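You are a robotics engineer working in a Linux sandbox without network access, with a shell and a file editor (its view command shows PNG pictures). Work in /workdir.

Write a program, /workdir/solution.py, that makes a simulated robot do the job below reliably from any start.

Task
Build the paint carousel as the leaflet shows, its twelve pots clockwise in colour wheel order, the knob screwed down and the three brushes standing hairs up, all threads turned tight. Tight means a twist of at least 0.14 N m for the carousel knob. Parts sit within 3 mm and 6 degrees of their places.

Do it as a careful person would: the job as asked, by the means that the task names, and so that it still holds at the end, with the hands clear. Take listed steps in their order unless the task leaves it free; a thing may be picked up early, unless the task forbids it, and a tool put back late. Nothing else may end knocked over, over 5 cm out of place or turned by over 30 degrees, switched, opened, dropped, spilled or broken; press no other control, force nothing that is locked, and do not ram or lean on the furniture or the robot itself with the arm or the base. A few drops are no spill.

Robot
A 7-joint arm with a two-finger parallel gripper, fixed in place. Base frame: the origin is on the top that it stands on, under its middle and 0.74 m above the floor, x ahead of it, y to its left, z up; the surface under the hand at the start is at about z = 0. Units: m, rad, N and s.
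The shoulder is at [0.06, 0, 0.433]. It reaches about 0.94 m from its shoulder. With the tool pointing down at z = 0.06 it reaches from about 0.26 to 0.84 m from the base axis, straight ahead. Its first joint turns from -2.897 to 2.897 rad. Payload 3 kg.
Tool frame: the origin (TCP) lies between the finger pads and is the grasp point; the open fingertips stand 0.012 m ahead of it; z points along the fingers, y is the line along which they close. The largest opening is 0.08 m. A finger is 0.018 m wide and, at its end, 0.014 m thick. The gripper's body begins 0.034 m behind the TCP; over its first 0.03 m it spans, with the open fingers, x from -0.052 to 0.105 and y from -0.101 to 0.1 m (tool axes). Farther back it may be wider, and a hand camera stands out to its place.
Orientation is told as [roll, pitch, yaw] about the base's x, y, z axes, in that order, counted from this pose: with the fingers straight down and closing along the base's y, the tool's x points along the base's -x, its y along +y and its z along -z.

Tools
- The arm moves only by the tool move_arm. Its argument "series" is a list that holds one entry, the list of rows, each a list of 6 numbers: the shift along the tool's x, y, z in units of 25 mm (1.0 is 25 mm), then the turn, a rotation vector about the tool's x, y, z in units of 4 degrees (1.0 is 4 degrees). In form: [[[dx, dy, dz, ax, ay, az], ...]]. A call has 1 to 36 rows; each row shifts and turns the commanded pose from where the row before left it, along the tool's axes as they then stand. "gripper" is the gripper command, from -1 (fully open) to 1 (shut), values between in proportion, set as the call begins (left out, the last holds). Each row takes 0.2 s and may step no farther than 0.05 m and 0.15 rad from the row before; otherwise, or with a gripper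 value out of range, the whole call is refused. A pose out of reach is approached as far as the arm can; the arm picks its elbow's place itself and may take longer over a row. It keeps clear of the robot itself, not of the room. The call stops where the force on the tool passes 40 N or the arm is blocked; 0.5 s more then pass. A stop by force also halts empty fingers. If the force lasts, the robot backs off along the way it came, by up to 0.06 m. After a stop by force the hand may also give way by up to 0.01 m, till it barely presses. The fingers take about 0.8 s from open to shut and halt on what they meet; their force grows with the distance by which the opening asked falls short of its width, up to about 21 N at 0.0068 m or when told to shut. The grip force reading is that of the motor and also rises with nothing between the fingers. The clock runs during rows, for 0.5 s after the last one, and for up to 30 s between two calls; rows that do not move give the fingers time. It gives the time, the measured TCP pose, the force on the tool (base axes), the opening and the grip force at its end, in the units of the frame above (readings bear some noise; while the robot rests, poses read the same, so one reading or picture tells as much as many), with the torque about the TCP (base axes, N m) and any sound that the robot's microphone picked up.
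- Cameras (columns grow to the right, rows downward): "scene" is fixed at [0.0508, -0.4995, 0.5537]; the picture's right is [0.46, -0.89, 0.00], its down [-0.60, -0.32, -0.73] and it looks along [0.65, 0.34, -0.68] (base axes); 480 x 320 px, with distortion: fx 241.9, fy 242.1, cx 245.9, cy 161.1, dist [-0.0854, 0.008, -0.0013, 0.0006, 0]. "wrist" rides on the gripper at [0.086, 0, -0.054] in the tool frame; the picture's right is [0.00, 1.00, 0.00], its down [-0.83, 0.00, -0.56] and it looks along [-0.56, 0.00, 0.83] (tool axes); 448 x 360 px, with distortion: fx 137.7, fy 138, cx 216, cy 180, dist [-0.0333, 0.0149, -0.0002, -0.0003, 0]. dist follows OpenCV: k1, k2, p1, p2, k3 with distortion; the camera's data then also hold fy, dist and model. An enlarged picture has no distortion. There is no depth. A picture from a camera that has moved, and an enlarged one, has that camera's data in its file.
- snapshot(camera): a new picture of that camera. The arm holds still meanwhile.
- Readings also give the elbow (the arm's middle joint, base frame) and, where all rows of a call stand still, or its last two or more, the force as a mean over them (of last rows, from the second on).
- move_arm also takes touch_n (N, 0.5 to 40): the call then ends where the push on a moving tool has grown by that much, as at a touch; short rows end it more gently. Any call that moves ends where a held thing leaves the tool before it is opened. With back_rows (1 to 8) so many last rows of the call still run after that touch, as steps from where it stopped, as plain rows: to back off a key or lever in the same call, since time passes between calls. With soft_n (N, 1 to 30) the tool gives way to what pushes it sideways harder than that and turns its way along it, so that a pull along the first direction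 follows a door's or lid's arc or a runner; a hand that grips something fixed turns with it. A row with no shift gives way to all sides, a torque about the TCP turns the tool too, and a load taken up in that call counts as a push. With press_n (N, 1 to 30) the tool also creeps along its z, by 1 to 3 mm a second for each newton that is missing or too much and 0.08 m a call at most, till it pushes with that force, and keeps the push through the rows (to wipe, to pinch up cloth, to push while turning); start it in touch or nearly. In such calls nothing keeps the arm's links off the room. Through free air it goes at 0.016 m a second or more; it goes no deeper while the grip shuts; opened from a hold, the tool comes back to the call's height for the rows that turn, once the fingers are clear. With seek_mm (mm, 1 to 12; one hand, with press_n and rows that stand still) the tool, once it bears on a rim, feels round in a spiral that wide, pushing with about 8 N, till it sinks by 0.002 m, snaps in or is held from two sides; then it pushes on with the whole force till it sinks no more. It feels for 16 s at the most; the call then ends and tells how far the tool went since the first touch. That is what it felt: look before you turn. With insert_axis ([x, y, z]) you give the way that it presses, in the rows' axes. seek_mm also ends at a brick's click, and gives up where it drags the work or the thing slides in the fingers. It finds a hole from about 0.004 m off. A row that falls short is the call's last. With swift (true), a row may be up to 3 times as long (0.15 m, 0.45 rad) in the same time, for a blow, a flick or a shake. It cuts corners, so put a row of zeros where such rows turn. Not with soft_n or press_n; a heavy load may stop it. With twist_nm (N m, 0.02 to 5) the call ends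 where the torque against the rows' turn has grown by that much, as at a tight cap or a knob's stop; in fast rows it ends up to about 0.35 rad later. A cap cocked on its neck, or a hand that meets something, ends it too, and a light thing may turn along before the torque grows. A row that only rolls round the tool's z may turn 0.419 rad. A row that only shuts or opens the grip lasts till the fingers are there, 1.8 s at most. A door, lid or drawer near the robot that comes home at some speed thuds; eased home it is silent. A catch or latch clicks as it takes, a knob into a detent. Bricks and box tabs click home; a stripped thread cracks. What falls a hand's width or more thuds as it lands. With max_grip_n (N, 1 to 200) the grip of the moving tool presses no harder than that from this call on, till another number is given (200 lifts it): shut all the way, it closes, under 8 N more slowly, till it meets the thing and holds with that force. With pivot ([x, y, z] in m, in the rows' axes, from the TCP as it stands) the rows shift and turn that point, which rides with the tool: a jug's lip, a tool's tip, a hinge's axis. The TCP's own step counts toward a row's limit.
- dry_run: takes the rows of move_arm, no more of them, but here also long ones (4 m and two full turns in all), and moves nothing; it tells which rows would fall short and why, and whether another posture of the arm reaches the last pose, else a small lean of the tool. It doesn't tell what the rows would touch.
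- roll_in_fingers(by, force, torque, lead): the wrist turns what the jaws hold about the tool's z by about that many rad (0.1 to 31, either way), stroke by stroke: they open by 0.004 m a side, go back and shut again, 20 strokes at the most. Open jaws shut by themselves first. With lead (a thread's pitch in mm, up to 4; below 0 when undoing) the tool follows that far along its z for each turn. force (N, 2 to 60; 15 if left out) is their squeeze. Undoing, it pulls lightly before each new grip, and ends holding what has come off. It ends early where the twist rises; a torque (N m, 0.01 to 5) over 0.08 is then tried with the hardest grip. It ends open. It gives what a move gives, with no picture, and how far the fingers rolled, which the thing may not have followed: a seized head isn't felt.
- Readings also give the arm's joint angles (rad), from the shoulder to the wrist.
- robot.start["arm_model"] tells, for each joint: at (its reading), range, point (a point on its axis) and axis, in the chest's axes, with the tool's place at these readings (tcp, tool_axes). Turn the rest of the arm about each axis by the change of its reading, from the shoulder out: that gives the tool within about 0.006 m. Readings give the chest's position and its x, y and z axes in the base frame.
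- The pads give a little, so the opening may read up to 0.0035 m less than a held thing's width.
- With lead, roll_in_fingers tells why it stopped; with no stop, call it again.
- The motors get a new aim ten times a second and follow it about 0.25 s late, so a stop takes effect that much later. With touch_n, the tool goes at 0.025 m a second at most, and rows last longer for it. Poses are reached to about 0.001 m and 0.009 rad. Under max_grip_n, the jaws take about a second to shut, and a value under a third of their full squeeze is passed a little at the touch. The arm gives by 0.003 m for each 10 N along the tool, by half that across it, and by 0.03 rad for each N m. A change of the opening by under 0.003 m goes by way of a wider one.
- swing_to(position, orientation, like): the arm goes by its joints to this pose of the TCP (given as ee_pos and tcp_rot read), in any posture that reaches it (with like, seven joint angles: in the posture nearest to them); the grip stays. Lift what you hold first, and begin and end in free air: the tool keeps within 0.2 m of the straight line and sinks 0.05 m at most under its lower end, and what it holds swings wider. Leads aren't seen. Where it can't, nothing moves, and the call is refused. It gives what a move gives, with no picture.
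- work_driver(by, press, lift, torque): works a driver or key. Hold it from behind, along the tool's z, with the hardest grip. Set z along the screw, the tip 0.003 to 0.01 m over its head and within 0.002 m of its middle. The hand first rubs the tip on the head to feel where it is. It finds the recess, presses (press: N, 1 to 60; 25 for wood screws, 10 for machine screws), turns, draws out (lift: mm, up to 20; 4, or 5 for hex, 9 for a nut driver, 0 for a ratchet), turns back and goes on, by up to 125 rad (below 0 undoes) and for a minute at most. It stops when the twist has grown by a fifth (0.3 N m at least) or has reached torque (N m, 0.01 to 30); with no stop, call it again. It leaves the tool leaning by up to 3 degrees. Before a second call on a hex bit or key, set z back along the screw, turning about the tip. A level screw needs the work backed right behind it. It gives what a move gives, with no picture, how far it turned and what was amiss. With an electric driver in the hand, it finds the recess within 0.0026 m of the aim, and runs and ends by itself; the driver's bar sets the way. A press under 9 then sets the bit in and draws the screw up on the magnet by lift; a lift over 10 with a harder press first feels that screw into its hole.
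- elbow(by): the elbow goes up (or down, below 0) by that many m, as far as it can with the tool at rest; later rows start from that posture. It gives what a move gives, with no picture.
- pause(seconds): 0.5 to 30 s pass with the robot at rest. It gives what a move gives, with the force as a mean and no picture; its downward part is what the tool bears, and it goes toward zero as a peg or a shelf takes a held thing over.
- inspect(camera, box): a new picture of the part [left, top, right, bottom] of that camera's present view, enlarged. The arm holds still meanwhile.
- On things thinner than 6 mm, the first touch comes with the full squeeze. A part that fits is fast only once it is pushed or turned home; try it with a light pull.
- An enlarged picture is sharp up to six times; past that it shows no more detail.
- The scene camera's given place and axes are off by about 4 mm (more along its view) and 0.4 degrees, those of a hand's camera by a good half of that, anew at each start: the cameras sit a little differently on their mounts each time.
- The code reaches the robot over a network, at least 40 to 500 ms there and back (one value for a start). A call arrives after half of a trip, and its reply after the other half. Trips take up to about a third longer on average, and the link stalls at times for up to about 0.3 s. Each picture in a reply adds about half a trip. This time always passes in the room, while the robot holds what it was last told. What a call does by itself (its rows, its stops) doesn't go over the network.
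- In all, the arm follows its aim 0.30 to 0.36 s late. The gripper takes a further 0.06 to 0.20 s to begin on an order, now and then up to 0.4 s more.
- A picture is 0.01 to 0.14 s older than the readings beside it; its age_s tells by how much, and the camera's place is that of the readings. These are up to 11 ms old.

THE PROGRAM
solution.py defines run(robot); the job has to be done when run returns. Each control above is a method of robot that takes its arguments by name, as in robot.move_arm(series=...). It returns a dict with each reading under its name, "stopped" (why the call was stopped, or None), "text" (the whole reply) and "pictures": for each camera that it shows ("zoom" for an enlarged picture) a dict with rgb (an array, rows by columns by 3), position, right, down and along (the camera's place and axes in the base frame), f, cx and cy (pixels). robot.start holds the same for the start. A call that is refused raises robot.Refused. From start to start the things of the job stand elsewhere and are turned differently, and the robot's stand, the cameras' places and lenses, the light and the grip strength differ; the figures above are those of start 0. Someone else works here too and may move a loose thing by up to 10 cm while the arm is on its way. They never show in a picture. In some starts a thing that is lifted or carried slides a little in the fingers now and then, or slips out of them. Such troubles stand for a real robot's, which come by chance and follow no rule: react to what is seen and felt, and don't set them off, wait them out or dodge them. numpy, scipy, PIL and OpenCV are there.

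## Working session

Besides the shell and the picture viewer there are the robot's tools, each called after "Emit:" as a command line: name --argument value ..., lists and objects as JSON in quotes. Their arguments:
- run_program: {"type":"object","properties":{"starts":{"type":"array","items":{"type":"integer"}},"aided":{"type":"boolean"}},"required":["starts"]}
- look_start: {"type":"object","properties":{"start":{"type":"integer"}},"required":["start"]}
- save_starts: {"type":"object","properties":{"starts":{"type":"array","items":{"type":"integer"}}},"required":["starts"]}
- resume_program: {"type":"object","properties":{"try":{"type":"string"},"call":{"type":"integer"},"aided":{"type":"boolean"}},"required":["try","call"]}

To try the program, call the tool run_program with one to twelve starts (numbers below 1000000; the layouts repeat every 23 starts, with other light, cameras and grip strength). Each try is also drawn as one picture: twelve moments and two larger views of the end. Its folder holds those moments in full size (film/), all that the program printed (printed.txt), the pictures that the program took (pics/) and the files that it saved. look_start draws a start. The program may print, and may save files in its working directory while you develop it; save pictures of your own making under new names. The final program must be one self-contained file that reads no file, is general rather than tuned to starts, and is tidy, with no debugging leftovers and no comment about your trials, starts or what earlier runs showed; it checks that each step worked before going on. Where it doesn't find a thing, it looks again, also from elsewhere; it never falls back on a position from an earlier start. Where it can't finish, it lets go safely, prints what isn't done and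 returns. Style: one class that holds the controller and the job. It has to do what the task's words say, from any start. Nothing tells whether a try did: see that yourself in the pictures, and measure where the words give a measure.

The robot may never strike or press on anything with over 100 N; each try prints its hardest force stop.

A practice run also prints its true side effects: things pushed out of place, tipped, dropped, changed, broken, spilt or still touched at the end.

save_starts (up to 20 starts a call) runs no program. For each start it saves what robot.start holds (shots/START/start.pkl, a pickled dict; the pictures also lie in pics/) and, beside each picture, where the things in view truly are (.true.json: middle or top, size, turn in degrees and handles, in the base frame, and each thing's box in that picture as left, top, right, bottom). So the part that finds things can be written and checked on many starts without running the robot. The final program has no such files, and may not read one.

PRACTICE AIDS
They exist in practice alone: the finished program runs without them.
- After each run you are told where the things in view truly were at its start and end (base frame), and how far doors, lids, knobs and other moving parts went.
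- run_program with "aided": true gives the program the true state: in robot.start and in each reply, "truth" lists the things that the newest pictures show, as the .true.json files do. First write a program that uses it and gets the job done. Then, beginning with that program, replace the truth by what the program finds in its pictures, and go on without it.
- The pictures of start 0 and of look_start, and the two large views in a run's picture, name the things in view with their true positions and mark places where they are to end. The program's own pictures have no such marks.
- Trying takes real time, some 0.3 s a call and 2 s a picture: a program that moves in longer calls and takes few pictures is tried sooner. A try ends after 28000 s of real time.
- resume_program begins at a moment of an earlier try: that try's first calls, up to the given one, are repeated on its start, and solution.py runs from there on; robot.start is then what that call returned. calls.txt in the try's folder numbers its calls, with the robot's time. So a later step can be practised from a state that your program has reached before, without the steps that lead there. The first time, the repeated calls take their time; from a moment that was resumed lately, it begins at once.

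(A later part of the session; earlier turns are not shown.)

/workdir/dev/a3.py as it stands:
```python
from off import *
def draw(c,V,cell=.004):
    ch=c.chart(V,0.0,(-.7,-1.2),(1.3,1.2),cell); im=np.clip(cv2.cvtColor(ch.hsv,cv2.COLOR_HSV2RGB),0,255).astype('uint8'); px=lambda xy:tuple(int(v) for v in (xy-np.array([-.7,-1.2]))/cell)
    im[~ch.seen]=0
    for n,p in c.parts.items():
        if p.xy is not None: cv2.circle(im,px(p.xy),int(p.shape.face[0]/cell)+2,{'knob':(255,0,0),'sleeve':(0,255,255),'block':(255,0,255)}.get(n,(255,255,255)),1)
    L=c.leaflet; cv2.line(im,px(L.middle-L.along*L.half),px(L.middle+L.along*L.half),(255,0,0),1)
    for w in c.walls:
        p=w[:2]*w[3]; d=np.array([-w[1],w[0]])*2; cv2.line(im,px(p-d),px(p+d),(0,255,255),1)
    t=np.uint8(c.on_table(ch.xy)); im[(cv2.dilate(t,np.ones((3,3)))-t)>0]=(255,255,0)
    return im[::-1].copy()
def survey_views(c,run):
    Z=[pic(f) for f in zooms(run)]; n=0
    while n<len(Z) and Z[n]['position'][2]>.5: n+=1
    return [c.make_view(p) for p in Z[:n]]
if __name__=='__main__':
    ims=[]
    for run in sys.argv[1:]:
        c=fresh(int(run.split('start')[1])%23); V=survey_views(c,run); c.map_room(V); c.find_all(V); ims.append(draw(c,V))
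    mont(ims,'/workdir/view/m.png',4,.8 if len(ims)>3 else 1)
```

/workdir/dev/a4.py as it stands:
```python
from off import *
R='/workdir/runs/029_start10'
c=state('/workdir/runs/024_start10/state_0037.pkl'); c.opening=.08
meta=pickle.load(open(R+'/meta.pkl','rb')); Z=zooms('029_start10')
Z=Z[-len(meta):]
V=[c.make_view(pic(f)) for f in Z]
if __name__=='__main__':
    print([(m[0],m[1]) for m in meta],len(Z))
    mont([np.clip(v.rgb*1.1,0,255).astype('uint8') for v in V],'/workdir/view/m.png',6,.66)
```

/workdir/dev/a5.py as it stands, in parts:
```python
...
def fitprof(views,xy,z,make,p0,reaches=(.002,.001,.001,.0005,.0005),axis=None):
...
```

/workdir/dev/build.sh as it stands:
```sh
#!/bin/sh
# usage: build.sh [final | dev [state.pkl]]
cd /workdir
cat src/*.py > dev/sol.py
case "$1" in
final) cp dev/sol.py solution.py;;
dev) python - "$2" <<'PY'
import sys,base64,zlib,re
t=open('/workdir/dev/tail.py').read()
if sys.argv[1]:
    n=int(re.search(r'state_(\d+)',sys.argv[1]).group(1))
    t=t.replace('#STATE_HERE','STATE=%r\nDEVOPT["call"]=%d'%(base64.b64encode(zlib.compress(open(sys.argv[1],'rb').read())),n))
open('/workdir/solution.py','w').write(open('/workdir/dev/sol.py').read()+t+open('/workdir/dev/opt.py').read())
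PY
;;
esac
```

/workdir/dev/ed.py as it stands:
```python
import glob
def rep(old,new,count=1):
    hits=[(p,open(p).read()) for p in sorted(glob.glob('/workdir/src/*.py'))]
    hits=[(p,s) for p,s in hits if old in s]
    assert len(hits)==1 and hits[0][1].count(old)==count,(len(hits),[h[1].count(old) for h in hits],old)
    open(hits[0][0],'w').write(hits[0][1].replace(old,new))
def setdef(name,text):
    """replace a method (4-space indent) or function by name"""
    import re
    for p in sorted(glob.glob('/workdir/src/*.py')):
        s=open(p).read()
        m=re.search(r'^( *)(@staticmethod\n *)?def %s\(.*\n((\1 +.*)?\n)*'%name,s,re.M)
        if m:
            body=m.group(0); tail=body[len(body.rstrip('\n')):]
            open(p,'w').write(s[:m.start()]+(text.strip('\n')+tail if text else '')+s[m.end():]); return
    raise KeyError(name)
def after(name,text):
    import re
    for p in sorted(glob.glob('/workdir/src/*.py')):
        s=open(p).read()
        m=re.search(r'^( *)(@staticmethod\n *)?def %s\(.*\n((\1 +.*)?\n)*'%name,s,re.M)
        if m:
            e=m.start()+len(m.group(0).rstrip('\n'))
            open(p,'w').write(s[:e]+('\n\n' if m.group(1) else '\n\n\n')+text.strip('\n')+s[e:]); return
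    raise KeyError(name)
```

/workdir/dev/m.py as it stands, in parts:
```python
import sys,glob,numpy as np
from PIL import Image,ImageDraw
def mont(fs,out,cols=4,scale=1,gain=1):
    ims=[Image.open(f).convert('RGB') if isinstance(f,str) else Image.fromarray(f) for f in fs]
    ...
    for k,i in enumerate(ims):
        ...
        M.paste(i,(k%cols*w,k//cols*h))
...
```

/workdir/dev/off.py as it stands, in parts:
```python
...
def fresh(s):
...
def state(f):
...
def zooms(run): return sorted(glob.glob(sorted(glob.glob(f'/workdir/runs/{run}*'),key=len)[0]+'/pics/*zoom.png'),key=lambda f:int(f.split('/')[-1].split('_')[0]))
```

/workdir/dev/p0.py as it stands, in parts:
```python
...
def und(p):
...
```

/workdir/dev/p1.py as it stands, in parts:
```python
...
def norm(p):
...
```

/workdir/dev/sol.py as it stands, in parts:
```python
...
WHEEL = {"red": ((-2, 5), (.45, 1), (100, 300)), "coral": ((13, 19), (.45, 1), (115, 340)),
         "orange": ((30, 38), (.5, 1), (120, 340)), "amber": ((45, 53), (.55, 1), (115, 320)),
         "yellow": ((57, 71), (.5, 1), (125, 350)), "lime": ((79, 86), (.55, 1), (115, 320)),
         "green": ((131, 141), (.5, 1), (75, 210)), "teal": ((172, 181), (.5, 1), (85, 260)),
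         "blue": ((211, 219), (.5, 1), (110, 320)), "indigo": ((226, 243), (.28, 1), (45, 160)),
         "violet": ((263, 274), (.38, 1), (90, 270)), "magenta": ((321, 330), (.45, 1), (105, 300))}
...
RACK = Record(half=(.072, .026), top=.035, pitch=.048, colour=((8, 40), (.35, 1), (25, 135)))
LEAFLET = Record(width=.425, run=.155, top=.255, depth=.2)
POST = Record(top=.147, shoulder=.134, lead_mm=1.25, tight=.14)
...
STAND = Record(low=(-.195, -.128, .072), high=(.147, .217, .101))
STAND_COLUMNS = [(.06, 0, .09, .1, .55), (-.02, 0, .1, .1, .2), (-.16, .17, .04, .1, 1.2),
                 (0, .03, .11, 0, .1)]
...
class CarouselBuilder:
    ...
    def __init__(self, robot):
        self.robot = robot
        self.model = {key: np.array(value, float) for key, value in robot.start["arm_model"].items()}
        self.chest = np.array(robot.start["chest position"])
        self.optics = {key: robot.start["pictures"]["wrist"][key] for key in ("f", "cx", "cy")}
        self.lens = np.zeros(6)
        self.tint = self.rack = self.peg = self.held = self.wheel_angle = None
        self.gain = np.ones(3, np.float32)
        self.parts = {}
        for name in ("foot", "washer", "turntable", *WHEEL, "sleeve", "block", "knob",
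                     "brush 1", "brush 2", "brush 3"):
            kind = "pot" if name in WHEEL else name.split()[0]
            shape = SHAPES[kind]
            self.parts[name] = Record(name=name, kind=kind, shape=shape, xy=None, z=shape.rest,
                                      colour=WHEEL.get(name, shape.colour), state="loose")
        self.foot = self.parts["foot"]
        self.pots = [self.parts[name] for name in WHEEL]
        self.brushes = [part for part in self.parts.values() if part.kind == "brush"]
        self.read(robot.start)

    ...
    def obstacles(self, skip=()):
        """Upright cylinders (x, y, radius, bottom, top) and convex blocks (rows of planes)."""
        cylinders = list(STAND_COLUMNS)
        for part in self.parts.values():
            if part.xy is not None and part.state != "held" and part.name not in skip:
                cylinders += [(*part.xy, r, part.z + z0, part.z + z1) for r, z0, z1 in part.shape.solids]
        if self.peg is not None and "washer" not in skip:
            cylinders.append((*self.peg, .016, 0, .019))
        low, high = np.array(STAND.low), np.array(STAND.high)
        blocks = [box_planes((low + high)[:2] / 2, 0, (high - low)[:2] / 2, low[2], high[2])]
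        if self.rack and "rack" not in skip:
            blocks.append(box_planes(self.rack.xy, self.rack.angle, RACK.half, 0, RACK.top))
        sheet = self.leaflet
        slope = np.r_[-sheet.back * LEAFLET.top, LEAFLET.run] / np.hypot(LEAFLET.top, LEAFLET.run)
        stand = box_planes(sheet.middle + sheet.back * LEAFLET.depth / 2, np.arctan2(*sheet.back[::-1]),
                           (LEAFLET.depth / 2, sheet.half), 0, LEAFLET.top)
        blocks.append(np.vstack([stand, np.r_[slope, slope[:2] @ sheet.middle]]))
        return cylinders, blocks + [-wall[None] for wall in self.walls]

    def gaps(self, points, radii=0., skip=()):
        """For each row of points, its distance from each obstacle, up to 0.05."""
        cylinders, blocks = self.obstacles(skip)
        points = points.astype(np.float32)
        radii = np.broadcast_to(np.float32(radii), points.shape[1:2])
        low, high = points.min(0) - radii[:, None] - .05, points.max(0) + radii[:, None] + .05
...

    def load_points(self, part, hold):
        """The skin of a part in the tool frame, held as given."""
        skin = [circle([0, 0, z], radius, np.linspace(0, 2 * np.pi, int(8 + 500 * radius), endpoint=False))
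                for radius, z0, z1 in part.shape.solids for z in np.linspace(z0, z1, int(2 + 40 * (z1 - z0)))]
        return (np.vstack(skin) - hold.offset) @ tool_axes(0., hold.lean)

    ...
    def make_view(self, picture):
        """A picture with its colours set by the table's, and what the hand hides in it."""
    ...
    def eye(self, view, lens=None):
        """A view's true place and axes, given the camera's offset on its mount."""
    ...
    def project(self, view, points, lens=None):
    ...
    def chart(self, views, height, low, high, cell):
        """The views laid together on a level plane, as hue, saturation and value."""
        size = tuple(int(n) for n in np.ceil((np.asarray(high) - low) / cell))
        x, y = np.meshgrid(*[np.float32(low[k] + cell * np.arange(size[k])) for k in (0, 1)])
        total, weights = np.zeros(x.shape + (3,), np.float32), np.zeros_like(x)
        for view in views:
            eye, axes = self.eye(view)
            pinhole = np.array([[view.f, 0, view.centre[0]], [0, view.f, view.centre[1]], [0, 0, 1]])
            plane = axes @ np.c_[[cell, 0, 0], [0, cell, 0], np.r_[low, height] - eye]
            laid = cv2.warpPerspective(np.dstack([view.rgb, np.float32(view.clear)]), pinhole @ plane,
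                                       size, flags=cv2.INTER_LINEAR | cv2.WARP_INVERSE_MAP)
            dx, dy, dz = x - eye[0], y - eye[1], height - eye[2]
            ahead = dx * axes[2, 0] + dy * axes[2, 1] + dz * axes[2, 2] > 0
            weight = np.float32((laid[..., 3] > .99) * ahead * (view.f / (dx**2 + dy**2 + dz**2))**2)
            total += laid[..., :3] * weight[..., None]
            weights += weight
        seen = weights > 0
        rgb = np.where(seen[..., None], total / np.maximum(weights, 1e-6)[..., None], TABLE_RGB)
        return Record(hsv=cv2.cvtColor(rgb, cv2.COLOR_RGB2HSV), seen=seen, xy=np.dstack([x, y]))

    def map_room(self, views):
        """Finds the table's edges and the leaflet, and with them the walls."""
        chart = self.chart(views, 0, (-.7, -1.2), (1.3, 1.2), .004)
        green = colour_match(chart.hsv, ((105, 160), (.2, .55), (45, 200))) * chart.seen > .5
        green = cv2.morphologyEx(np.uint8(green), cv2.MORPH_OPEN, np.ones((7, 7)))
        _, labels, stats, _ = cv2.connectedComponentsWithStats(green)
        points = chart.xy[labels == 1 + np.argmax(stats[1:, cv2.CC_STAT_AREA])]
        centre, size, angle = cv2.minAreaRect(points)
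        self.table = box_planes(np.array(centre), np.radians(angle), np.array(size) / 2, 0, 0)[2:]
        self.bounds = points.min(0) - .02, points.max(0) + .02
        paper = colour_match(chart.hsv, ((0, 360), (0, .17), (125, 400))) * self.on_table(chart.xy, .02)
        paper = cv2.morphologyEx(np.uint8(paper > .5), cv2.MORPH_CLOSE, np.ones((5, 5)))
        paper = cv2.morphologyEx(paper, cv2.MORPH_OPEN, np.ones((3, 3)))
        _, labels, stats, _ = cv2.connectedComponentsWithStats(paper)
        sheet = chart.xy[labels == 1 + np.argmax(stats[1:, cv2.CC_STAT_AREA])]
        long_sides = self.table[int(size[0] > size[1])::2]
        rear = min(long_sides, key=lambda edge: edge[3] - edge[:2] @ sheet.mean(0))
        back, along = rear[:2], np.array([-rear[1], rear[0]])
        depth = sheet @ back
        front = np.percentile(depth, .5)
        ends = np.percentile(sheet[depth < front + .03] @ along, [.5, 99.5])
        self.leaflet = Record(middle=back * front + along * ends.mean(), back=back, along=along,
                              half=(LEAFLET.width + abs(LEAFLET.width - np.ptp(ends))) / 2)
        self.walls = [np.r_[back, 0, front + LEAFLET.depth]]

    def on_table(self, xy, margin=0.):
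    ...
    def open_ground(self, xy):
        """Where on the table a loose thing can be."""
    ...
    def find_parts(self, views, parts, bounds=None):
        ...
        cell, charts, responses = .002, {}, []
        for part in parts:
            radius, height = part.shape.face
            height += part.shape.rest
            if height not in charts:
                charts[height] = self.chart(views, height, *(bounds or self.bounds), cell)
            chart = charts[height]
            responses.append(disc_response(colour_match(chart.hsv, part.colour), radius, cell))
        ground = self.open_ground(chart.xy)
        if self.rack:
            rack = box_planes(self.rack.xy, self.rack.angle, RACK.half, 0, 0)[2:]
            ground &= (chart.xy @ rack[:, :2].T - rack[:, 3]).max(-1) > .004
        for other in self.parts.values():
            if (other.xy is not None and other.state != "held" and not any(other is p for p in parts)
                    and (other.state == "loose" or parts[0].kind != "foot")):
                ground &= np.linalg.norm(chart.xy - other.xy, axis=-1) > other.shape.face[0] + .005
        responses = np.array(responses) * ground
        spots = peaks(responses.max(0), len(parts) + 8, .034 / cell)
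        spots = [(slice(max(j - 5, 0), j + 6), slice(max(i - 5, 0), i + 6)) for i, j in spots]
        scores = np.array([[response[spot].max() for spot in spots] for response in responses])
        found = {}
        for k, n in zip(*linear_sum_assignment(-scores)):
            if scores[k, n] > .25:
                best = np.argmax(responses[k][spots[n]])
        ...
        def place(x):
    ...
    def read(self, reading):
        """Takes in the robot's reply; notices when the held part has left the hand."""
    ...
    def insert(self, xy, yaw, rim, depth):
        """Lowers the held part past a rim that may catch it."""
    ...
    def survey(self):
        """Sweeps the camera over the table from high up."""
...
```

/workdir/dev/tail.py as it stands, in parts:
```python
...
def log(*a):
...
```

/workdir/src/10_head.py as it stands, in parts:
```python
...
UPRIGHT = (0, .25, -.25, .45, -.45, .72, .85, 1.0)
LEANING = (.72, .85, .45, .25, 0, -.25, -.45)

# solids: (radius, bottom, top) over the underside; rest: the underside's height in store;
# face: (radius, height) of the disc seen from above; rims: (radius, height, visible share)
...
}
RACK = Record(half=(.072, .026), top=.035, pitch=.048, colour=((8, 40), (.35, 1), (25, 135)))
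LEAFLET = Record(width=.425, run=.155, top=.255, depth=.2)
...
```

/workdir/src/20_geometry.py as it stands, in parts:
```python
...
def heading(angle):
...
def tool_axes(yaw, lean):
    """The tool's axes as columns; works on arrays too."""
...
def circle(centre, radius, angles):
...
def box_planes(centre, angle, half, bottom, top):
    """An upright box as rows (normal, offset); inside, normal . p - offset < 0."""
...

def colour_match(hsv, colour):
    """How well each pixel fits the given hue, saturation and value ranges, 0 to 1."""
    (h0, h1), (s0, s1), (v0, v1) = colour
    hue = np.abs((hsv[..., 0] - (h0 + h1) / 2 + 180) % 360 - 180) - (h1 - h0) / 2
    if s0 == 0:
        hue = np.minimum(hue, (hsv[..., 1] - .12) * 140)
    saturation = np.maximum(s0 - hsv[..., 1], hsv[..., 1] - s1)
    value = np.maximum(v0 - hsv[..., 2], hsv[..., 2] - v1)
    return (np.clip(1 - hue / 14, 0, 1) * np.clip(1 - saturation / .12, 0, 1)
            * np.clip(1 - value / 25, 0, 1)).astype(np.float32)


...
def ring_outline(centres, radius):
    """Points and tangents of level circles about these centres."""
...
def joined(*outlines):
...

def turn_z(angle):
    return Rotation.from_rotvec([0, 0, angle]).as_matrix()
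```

View /workdir/view/m.png

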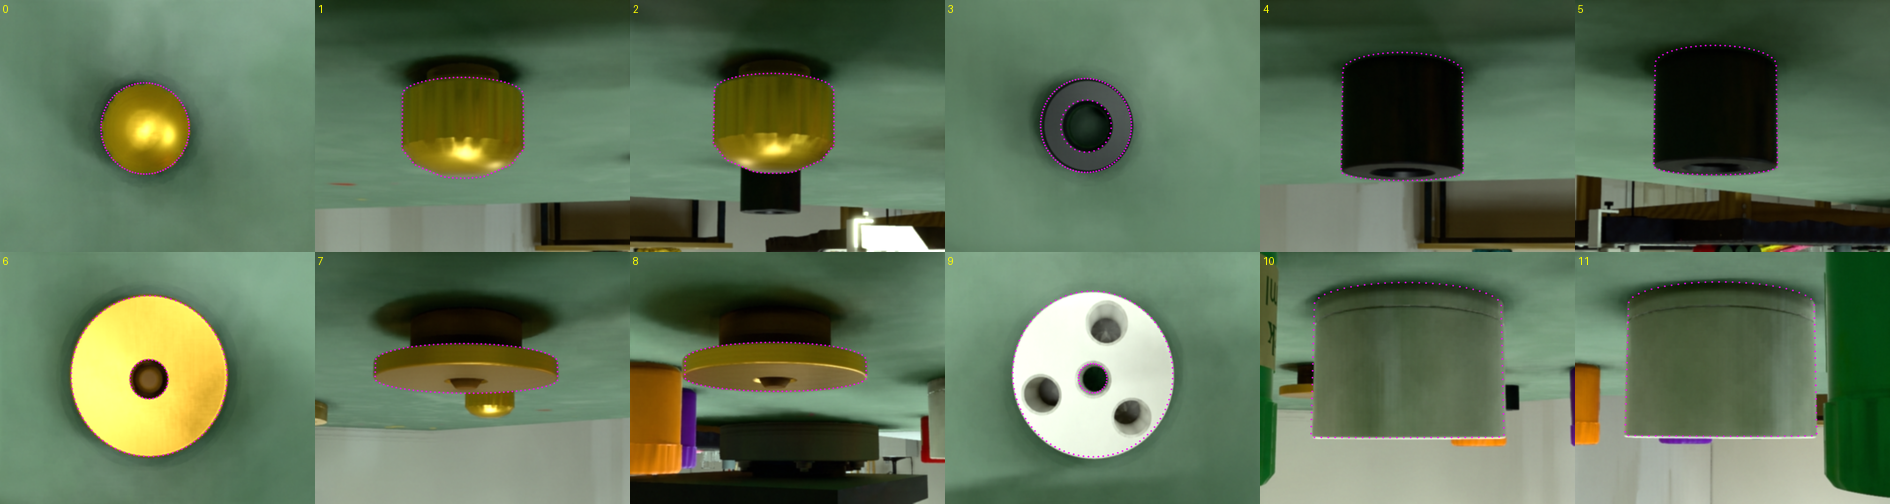

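```bash
cd /workdir/dev
cat p0.py | head -40; cat > a6.py <<'E'
from off import *
from a3 import survey_views
from p0 import survey,und
ims=[]
for s in sys.argv[1:]:
    if 'start' in s: c=fresh(int(s.split('start')[1])%23); V=survey_views(c,s)
    else: c=fresh(int(s)); V=[c.make_view(und(p)) for az,ps in survey(int(s)) for p in ps]
    ch=c.chart(V,0,(-.7,-1.2),(1.3,1.2),.008); rgb=cv2.cvtColor(ch.hsv,cv2.COLOR_HSV2RGB)
    g=np.log(rgb[...,1]/np.sqrt(rgb[...,0]*rgb[...,2]))*ch.seen
    im=cv2.applyColorMap(np.uint8(np.clip(g/.35,0,1)*255),cv2.COLORMAP_JET)[...,::-1]
    ims+=[np.uint8(np.clip(rgb,0,255)*ch.seen[...,None])[::-1].copy(),im[::-1].copy()]; print(s,c.tint,c.gain)
mont(ims,'/workdir/view/m.png',8,.9)
E
python a6.py 024_start1 024_start0 024_start10 1 2 3 4 5 6 7 8 9
```

```text
import sys; sys.path.insert(0,'/workdir/dev')
from data import *; from m import mont
import cv2
from types import SimpleNamespace as NS
def und(p):
    p=dict(p)
    if 'dist' in p:
        K=np.array([[p['f'],0,p['cx']],[0,p['fy'],p['cy']],[0,0,1]]); K2=K.copy(); K2[1,1]=p['f']
        p['rgb']=cv2.undistort(p['rgb'],K,np.array(p['dist'],float),None,K2); p['wide']=True; del p['dist']
    return p
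def warp(p,z,x0,y0,W,H,res):
    M=np.array([p['right'],p['down'],p['along']]); K=np.array([[p['f'],0,p['cx']],[0,p['f'],p['cy']],[0,0,1]])
    Hm=K@M@np.c_[[res,0,0],[0,res,0],np.array([x0,y0,z])-p['position']]
    im=cv2.warpPerspective(p['rgb'],Hm,(W,H),flags=cv2.INTER_LINEAR|cv2.WARP_INVERSE_MAP)
    return im
if __name__=='__main__':
    ims=[]
    for s in (0,2,4,6,9,11,12,13,15,19,20,22):
        S=survey(s); res=0.001; out=np.zeros((600,500,3),'uint8'); best=np.full((600,500),9.)
        X,Y=np.meshgrid(-0.25+res*np.arange(500),-0.3+res*np.arange(600))
        for az,ps in S:
            p=ps[1]; im=warp(p,0.1,-0.25,-0.3,500,600,res); c=abs((np.arctan2(Y,X-0.06)-az+np.pi)%(2*np.pi)-np.pi); m=(im.sum(2)>0)&(c<best); out[m]=im[m]; best[m]=c[m]
        out=np.clip(out*1.6,0,255).astype('uint8')
        cv2.rectangle(out,(int((-0.19+.25)/res),int((-0.125+.3)/res)),(int((0.145+.25)/res),int((0.215+.3)/res)),(255,0,0),1)
        ims.append(out[::-1].copy())
    mont(ims,'/workdir/view/m.png',6,0.62)
024_start1 [-0.1193 -0.2336] [0.6693 0.7778 0.7895]
024_start0 [-0.2809 -0.0861] [1.1486 1.1313 1.    ]
024_start10 [-0.1963 -0.1763] [0.914  1.     0.9474]
1 [-0.1195 -0.2279] [0.6855 0.8    0.8036]
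2 [-0.1719 -0.1999] [1.0759 1.1789 1.25  ]
3 [-0.1872 -0.1823] [0.7944 0.8682 0.8333]
4 [-0.2532 -0.152 ] [1.1806 1.2043 1.1392]
5 [-0.1857 -0.1508] [1.4407 1.4177 1.4286]
6 [-0.0972 -0.2456] [0.85   1.0275 1.0588]
7 [-0.1876 -0.1823] [0.9551 1.0467 1.    ]
8 [-0.2016 -0.1475] [0.9341 1.     0.9375]
9 [-0.2358 -0.1092] [1.5741 1.5342 1.4754]
```

View /workdir/view/m.png

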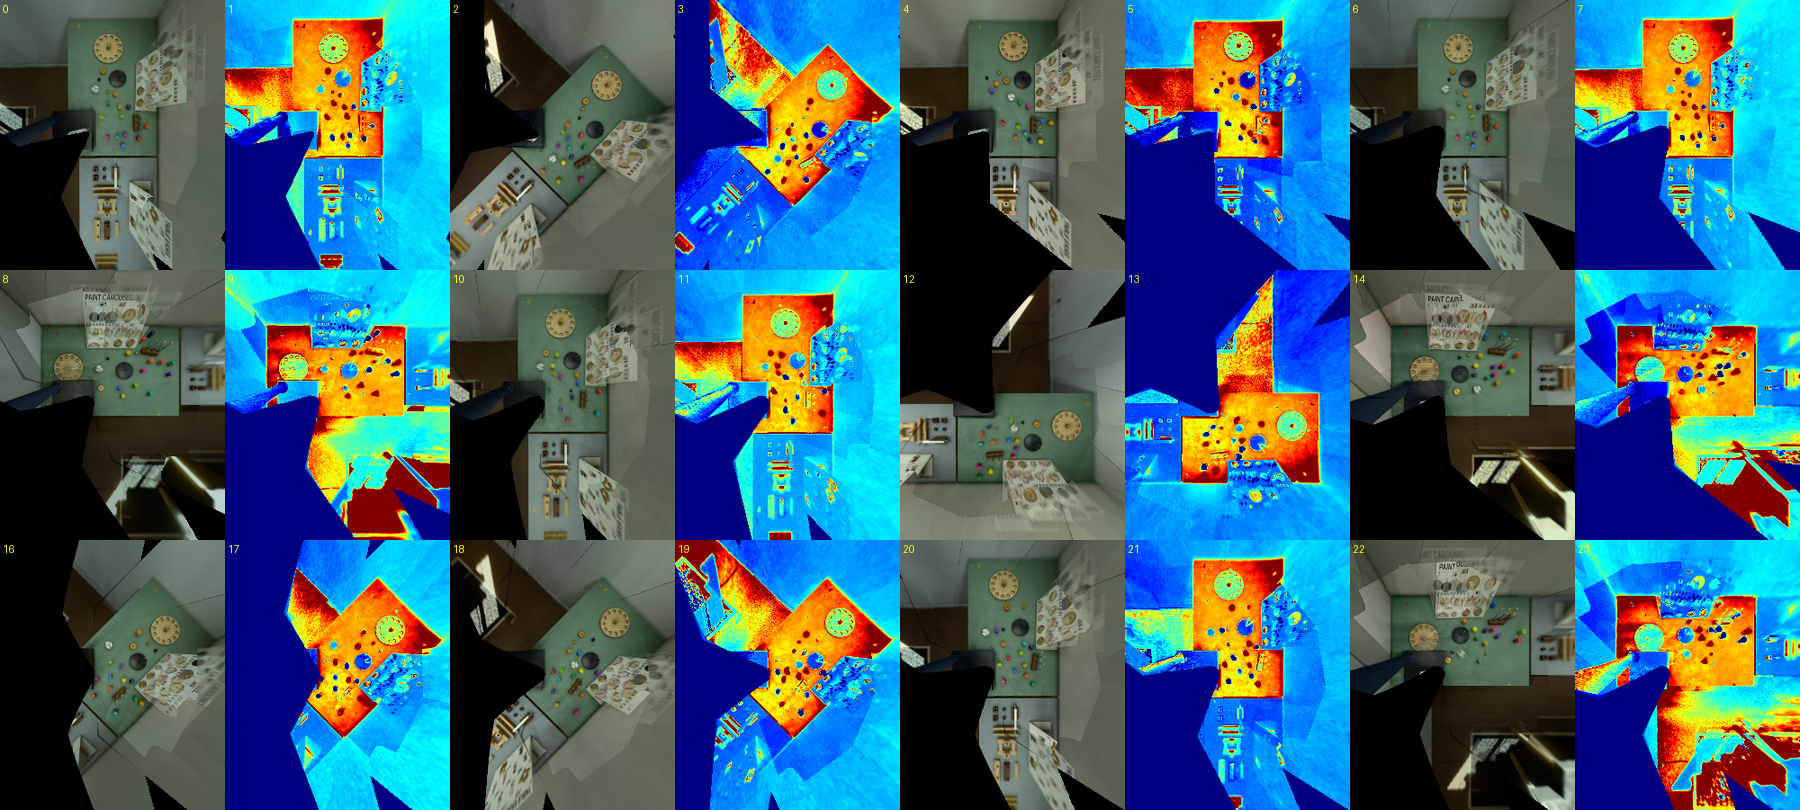

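```bash
cd /workdir; cp -r src /tmp/src_v1; python - <<'E'
s=open('src/10_head.py').read()
a=s.index('# solids: (radius'); b=s.index('RACK = Record')
s=s[:a]+'''
def shape(*pieces, marks=(), rest=0., printed=False, **more):
    """A part that is round about its axis, made of convex pieces, each a list of (radius, height).

    marks: circles that show on its end faces; rest: its underside's height in store; printed: its
    top bears letters or holes; face: (radius, height) of the disc seen from above; grip: (radius,
    height) where the jaws take hold; free: the lift that takes it off what it stands on; leans:
    the hand's, best first.
    """
    solids = [(max(piece)[0], piece[0][1], piece[-1][1]) for piece in pieces]
    return Record(pieces=pieces, solids=solids, radius=max(solids)[0], height=solids[-1][2],
                  marks=marks, rest=rest, printed=printed, **more)


SHAPES = {
    "foot": shape([(.075, 0), (.075, .014)], [(.045, .014), (.02, .022)], [(.005, .022), (.005, .147)],
                  marks=[(.003, .147), (.005, .134)], face=(.075, .012), colour=((175, 420), (0, .7), (0, 85))),
    "washer": shape([(.0258, 0), (.0258, .005)], marks=[(.0062, .005)], rest=.012,
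                    face=(.026, .005), colour=((37, 54), (.4, 1), (90, 400)),
                    grip=(.026, .0065), free=.012, leans=LEANING),
    "turntable": shape([(.126, 0), (.126, .013)], [(.018, .013), (.018, .048)],
                       marks=[(.018, .048), (.0057, .048)],
                       face=(.126, .013), colour=((30, 56), (.25, .65), (85, 400)),
                       grip=(.018, .036), free=.006, leans=LEANING),
    "pot": shape([(.0148, 0), (.0163, .002), (.0163, .034)], [(.0169, .034), (.0169, .0448), (.016, .046)],
                 printed=True, face=(.017, .046), colour=None, grip=(.017, .038), free=.008, leans=UPRIGHT),
    "sleeve": shape([(.0119, 0), (.0119, .0195), (.0115, .02)],
                    face=(.012, .02), colour=((0, 360), (0, .6), (0, 60)),
                    grip=(.012, .016), free=.008, leans=LEANING),
    "block": shape([(.02887, 0), (.02887, .04)], printed=True,
                   face=(.029, .04), colour=((0, 360), (0, .2), (140, 400)),
                   grip=(.029, .03), free=.008, leans=LEANING),
    "knob": shape([(.0072, 0), (.0072, .0044)],
                  [(.0119, .0044), (.0119, .015), (.0096, .0179), (.0047, .0202)], marks=[(.0072, 0)],
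                  face=(.012, .015), colour=((38, 58), (.55, 1), (60, 400)),
                  grip=(.012, .0155), free=.008, leans=UPRIGHT),
    "brush": shape([(.0048, 0), (.005, .13)], [(.005, .13), (.006, .15)], rest=.005,
                   face=(.006, .15), colour=((28, 55), (.2, .65), (110, 400)),
                   grip=(.005, .1), free=.036, leans=(.72, .85, 1.0)),
}
HANDLE = Record(middle=.052, colour=((190, 220), (.5, 1), (25, 200)))
'''+s[b:]
open('src/10_head.py','w').write(s)
E
cat > /tmp/e.py <<'E'
import sys; sys.path.insert(0,'/workdir/dev')
from ed import *
setdef('outline','''
def outline(form, eye):
    """Points and tangents of a part's edges as they show from eye, all in the part's own frame."""
    ahead = np.array([0, 0, form.height / 2]) - eye
    across = np.linalg.svd(ahead[None])[2][1:]

    def flat(points):
        return np.float32((points - eye) @ across.T / ((points - eye) @ ahead)[:, None])

    hulls, edges = [], []
    for piece in form.pieces:
        skin = np.vstack([circle([0, 0, z], radius, np.arange(96) * np.pi / 48) for radius, z in piece])
        hulls.append(skin[cv2.convexHull(flat(skin), returnPoints=False)[:, 0]])
    loops = [np.vstack([hull, hull[:1]]) for hull in hulls]
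    lengths = [np.r_[0, np.cumsum(np.linalg.norm(np.diff(flat(loop), axis=0), axis=1))] for loop in loops]
    spacing = max(length[-1] for length in lengths) / 96
    for loop, length, hull in zip(loops, lengths, hulls):
        stations = np.arange(spacing / 2, length[-1], spacing)
        points = np.stack([np.interp(stations, length, column) for column in loop.T], 1)
        tangents = np.diff(loop, axis=0)[np.searchsorted(length, stations) - 1]
        shown = np.ones(len(points), bool)
        for other in [flat(other) for other in hulls if other is not hull]:
            shown &= np.array([cv2.pointPolygonTest(other, point, False) < 0 for point in flat(points).tolist()], bool)
        edges.append((points[shown], tangents[shown] / np.linalg.norm(tangents[shown], axis=1, keepdims=True)))
    edges += [ring_outline([[0, 0, z]], radius) for radius, z in form.marks
              if (eye[2] - z) * np.sign(z - 1e-4) > .4 * np.linalg.norm(ahead)]
    return joined(*edges)
''')
setdef('turn_z','')
after('circle','''
def turn_z(angle):
    return Rotation.from_rotvec([0, 0, angle]).as_matrix()


def stance(form, xy, z, tilt=0., facing=0.):
    """Turn and shift of a part with its middle over xy, its lowest point at z and its top tilted toward facing."""
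    turn = Rotation.from_euler("yz", [tilt, facing]).as_matrix()
    lowest = min(height * np.cos(tilt) - radius * abs(np.sin(tilt))
                 for piece in form.pieces for radius, height in piece)
    return turn, np.r_[xy - turn[:2, 2] * form.height / 2, z - lowest]


def changed(record, **changes):
    return Record(**{**vars(record), **changes})
''')
after('colour_match','''
def is_table(rgb):
    red, green, blue = np.moveaxis(np.log(rgb), -1, 0)
    return (green - red > .14) & (2 * green - red - blue > .36) & (green > np.log(40))
''')
E
python /tmp/e.py; sh dev/build.sh; cd dev; cat > a7.py <<'E'
from a5 import *
import a5
S=lambda *pieces:shape(*pieces)
# brush: views 17..20 show brush 1
b=c.parts['brush 1']
x,i=fitprof(V[19:21],b.xy,.005,lambda p:S([(p[0],.09),(p[1],.129)],[(p[2],.129),(p[3],p[4])]),np.array([.005,.005,.005,.006,.15]),(.004,.003,.002,.001,.001,.0005)); print('brush top',x*1e3); ims=i
x,i=fitprof(V[17:19],x[:2],.005,lambda p:S([(p[0],.03),(p[1],.09)]),np.array([.005,.005]),(.002,.001,.001,.0005)); print('brush low',x*1e3); ims+=i
for v in V[19:20]:
    P=np.c_[np.tile(x[:2],(60,1)),np.arange(60)*.001+.1]; u=c.project(v,P); col=v.rgb[np.int32(u[:,1]).clip(0,359),np.int32(u[:,0])]
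    print([(round(z,3),tuple(int(q) for q in k)) for z,k in zip(P[::3,2],col[::3])])
# pot: pictures of run 027
c2=state('/workdir/runs/026_start10/state_0268.pkl')
import re
L=open('/workdir/runs/027_start10/log.txt').read().split('\n'); Z=zooms('027_start10'); print(len(Z),Z[0],Z[-1])
mont(ims,'/workdir/view/m.png',4,.6)
E
python a7.py; grep -c inspect ../runs/027_start10/log.txt; ls ../runs/027_start10/*.jpg | xargs -n1 basename | tr '\n' ' '; ls ../runs/027_start10/pics | head -5
```

```text
21
f0275_locate.jpg f0279_learn_hold.jpg f0285_measure_hold.jpg f0288_measure_hold.jpg f0296_read_wheel.jpg f0301_locate.jpg f0305_learn_hold.jpg f0311_measure_hold.jpg f0314_measure_hold.jpg f0322_read_wheel.jpg f0328_locate.jpg f0334_learn_hold.jpg f0340_measure_hold.jpg f0343_measure_hold.jpg f0350_read_wheel.jpg f0358_locate.jpg f0363_learn_hold.jpg 310_zoom.json
310_zoom.png
317_zoom.json
317_zoom.png
318_zoom.jsonTraceback (most recent call last):
  File "/workdir/dev/a7.py", line 6, in <module>
    x,i=fitprof(V[19:21],b.xy,.005,lambda p:S([(p[0],.09),(p[1],.129)],[(p[2],.129),(p[3],p[4])]),np.array([.005,.005,.005,.006,.15]),(.004,.003,.002,.001,.001,.0005)); print('brush top',x*1e3); ims=i
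        ~~~~~~~^^^^^^^^^^^^^^^^^^^^^^^^^^^^^^^^^^^^^^^^^^^^^^^^^^^^^^^^^^^^^^^^^^^^^^^^^^^^^^^^^^^^^^^^^^^^^^^^^^^^^^^^^^^^^^^^^^^^^^^^^^^^^^^^^^^^^^^^^^^^^^^^^^^^^^^^
  File "/workdir/dev/a5.py", line 9, in fitprof
    x=least_squares(res,x,loss='cauchy',x_scale=1e-3,diff_step=None,max_nfev=20,jac=lambda y:np.stack([(res(y+d)-res(y-d))/1e-4 for d in np.eye(len(y))*5e-5],1)).x
      ~~~~~~~~~~~~~^^^^^^^^^^^^^^^^^^^^^^^^^^^^^^^^^^^^^^^^^^^^^^^^^^^^^^^^^^^^^^^^^^^^^^^^^^^^^^^^^^^^^^^^^^^^^^^^^^^^^^^^^^^^^^^^^^^^^^^^^^^^^^^^^^^^^^^^^^^^^^
    return func(*args, **kwargs)
    result = trf(vector_fun.fun, vector_fun.jac, x0, f0, J0, lb, ub, ftol, xtol,
                 gtol, max_nfev, x_scale, loss_function, tr_solver,
                 tr_options.copy(), verbose, callback=callback_wrapped)
    return trf_no_bounds(
        fun, jac, x0, f0, J0, ftol, xtol, gtol, max_nfev, x_scale,
        loss_function, tr_solver, tr_options, verbose, callback=callback)
    f_new = fun(x_new)
    self._update_fun()
    ~~~~~~~~~~~~~~~~^^
    self.f = self.fun_wrapped(xp_copy(self.x))
             ~~~~~~~~~~~~~~~~^^^^^^^^^^^^^^^^^
    return np.atleast_1d(self.fun(x))
                         ~~~~~~~~^^^
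    return self.f(x, *self.args, **self.kwargs)
           ~~~~~~^^^^^^^^^^^^^^^^^^^^^^^^^^^^^^
  File "/workdir/dev/a5.py", line 8, in res
    def res(y): return np.concatenate([((c.project(v,pts(y,v)[0])-e.pixels)*e.normals).sum(1)*e.weights for v,e in zip(views,E)]+[(y[2:]-p0)/.002])
                                         ~~~~~~~~~~~~~~~~~~~~~~~~^~~~~~~~~
ValueError: operands could not be broadcast together with shapes (152,2) (147,2) 
```

View /workdir/view/m.png

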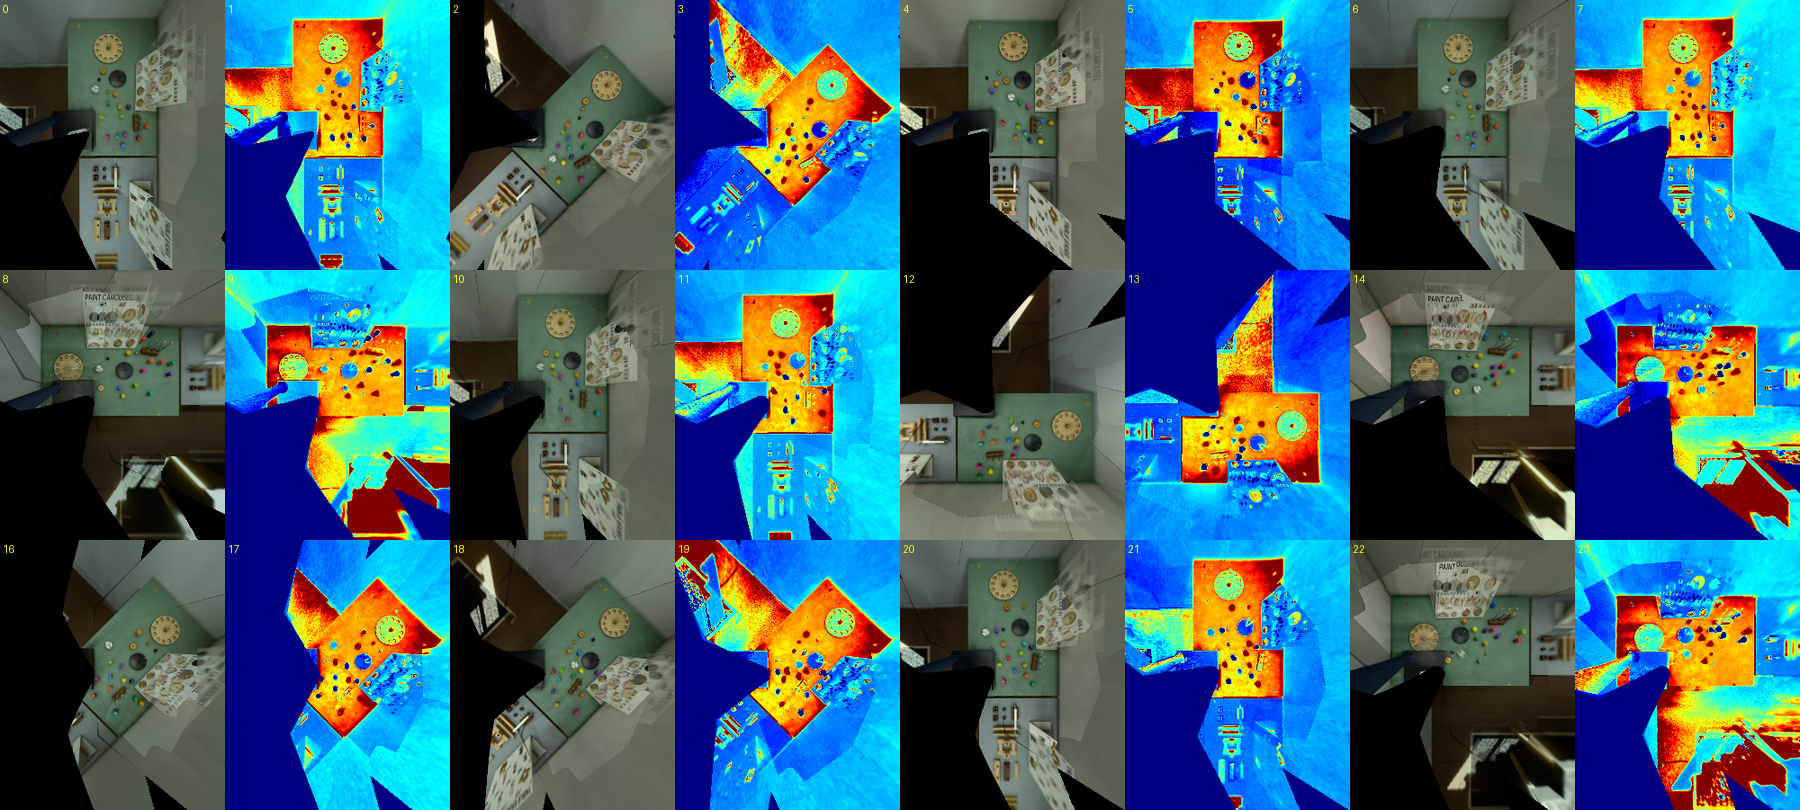

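```bash
cd /workdir; cat > /tmp/e.py <<'E'
import sys; sys.path.insert(0,'/workdir/dev')
from ed import *
# ---- class
rep('''        self.tint = self.rack = self.peg = self.held = self.wheel_angle = None
''','''        self.tint = self.rack = self.peg = self.held = self.hold = self.pockets = None
''')
rep('''            shape = SHAPES[kind]
            self.parts[name] = Record(name=name, kind=kind, shape=shape, xy=None, z=shape.rest,
                                      colour=WHEEL.get(name, shape.colour), state="loose")
''','''            form = SHAPES[kind]
            self.parts[name] = Record(name=name, kind=kind, shape=form, colour=WHEEL.get(name, form.colour),
                                      state="lost", xy=None, z=form.rest, tilt=0., facing=0.)
''')
setdef('loose','''
    def standing(self):
        """The parts that stand about on the table, the foot and the brushes apart."""
        return [part for part in self.parts.values()
                if part.state == "loose" and not part.tilt and part.kind not in ("foot", "brush")]
''')
# ---- arm
rep('''        cylinders = list(STAND_COLUMNS)
        for part in self.parts.values():
            if part.xy is not None and part.state != "held" and part.name not in skip:
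                cylinders += [(*part.xy, r, part.z + z0, part.z + z1) for r, z0, z1 in part.shape.solids]
        if self.peg is not None and "washer" not in skip:
            cylinders.append((*self.peg, .016, 0, .019))
        low, high = np.array(STAND.low), np.array(STAND.high)
        blocks = [box_planes((low + high)[:2] / 2, 0, (high - low)[:2] / 2, low[2], high[2])]
''','''        low, high = np.array(STAND.low), np.array(STAND.high)
        cylinders = list(STAND_COLUMNS)
        blocks = [box_planes((low + high)[:2] / 2, 0, (high - low)[:2] / 2, low[2], high[2])]
        for part in self.parts.values():
            if part.state not in ("loose", "mounted") or part.name in skip:
                continue
            if part.tilt:
                turn, shift = stance(part.shape, part.xy, part.z, part.tilt, part.facing)
                planes = box_planes(np.zeros(2), 0, [part.shape.radius] * 2, 0, part.shape.height)
                normals = planes[:, :3] @ turn.T
                blocks.append(np.c_[normals, planes[:, 3] + normals @ shift])
            else:
                cylinders += [(*part.xy, r, part.z + z0, part.z + z1) for r, z0, z1 in part.shape.solids]
        if self.peg is not None and "peg" not in skip:
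            cylinders.append((*self.peg, PEG.radius, 0, PEG.top))
''')
rep("LEAFLET = Record(","PEG = Record(radius=.016, top=.019)\nLEAFLET = Record(")
setdef('load_points','''
    @staticmethod
    def load_points(part, hold):
        """The skin of a part in the tool frame, held as given."""
        return (skin(part.shape) - hold.offset) @ tool_axes(0., hold.lean)
''')
after('stance','''
def skin(form):
    """Points on a part's surface, in its own frame."""
    return np.vstack([circle([0, 0, z], radius, np.linspace(0, 2 * np.pi, int(8 + 500 * radius), endpoint=False))
                      for radius, z0, z1 in form.solids for z in np.linspace(z0, z1, int(2 + 60 * (z1 - z0)))])


def grip_poses(form, hold, xy, z, yaws):
    """The hand's poses, one for each yaw, when it holds a part that is at this place.

    A hold has the TCP's offset in the part's frame, the hand's lean at which the part is upright,
    and the tilt that the part has, or is to have, toward the hand's yaw.
    """
    turn, shift = stance(form, np.zeros(2), z, hold.tilt)
    ahead, aside, height = shift + turn @ hold.offset
    yaws = np.atleast_1d(yaws)
    return np.c_[xy + ahead * heading(yaws) + aside * heading(yaws + np.pi / 2),
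                 height + 0 * yaws, yaws, hold.lean + hold.tilt + 0 * yaws]
''')
rep('''        skin = np.vstack([circle([0, 0, z], radius, np.arange(96) * np.pi / 48) for radius, z in piece])
        hulls.append(skin[cv2.convexHull(flat(skin), returnPoints=False)[:, 0]])''','''        rings = np.vstack([circle([0, 0, z], radius, np.arange(96) * np.pi / 48) for radius, z in piece])
        hulls.append(rings[cv2.convexHull(flat(rings), returnPoints=False)[:, 0]])''')
# ---- sight
rep('''        green = colour_match(chart.hsv, ((105, 160), (.2, .55), (45, 200))) * chart.seen > .5
        green = cv2.morphologyEx(np.uint8(green), cv2.MORPH_OPEN, np.ones((7, 7)))''','''        green = cv2.morphologyEx(np.uint8(is_table(chart.rgb) & chart.seen), cv2.MORPH_OPEN, np.ones((7, 7)))''')
rep("return Record(hsv=cv2.cvtColor(rgb, cv2.COLOR_RGB2HSV), seen","return Record(rgb=rgb, hsv=cv2.cvtColor(rgb, cv2.COLOR_RGB2HSV), seen")
rep('''        self.walls = [np.r_[back, 0, front + LEAFLET.depth]]
''','''        side = max(self.table, key=lambda edge: edge[:2] @ along)
        self.walls = [np.r_[back, 0, front + LEAFLET.depth], side]
''')
rep('''"""Finds the table's edges and the leaflet, and with them the walls."""''','''"""Finds the table's edges and the leaflet; the walls stand behind it and at the edge to its left."""''')
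rep('''            if (other.xy is not None and other.state != "held" and not any(other is p for p in parts)
                    and (other.state == "loose" or parts[0].kind != "foot")):
''','''            if other.state in ("loose", "mounted") and all(other is not part for part in parts):
''')
rep('''        ground = self.open_ground(chart.xy)
        if self.rack:''','''        ground = self.open_ground(chart.xy)
        if self.rack:''')
E
python /tmp/e.py
```

```text
(no output)
```

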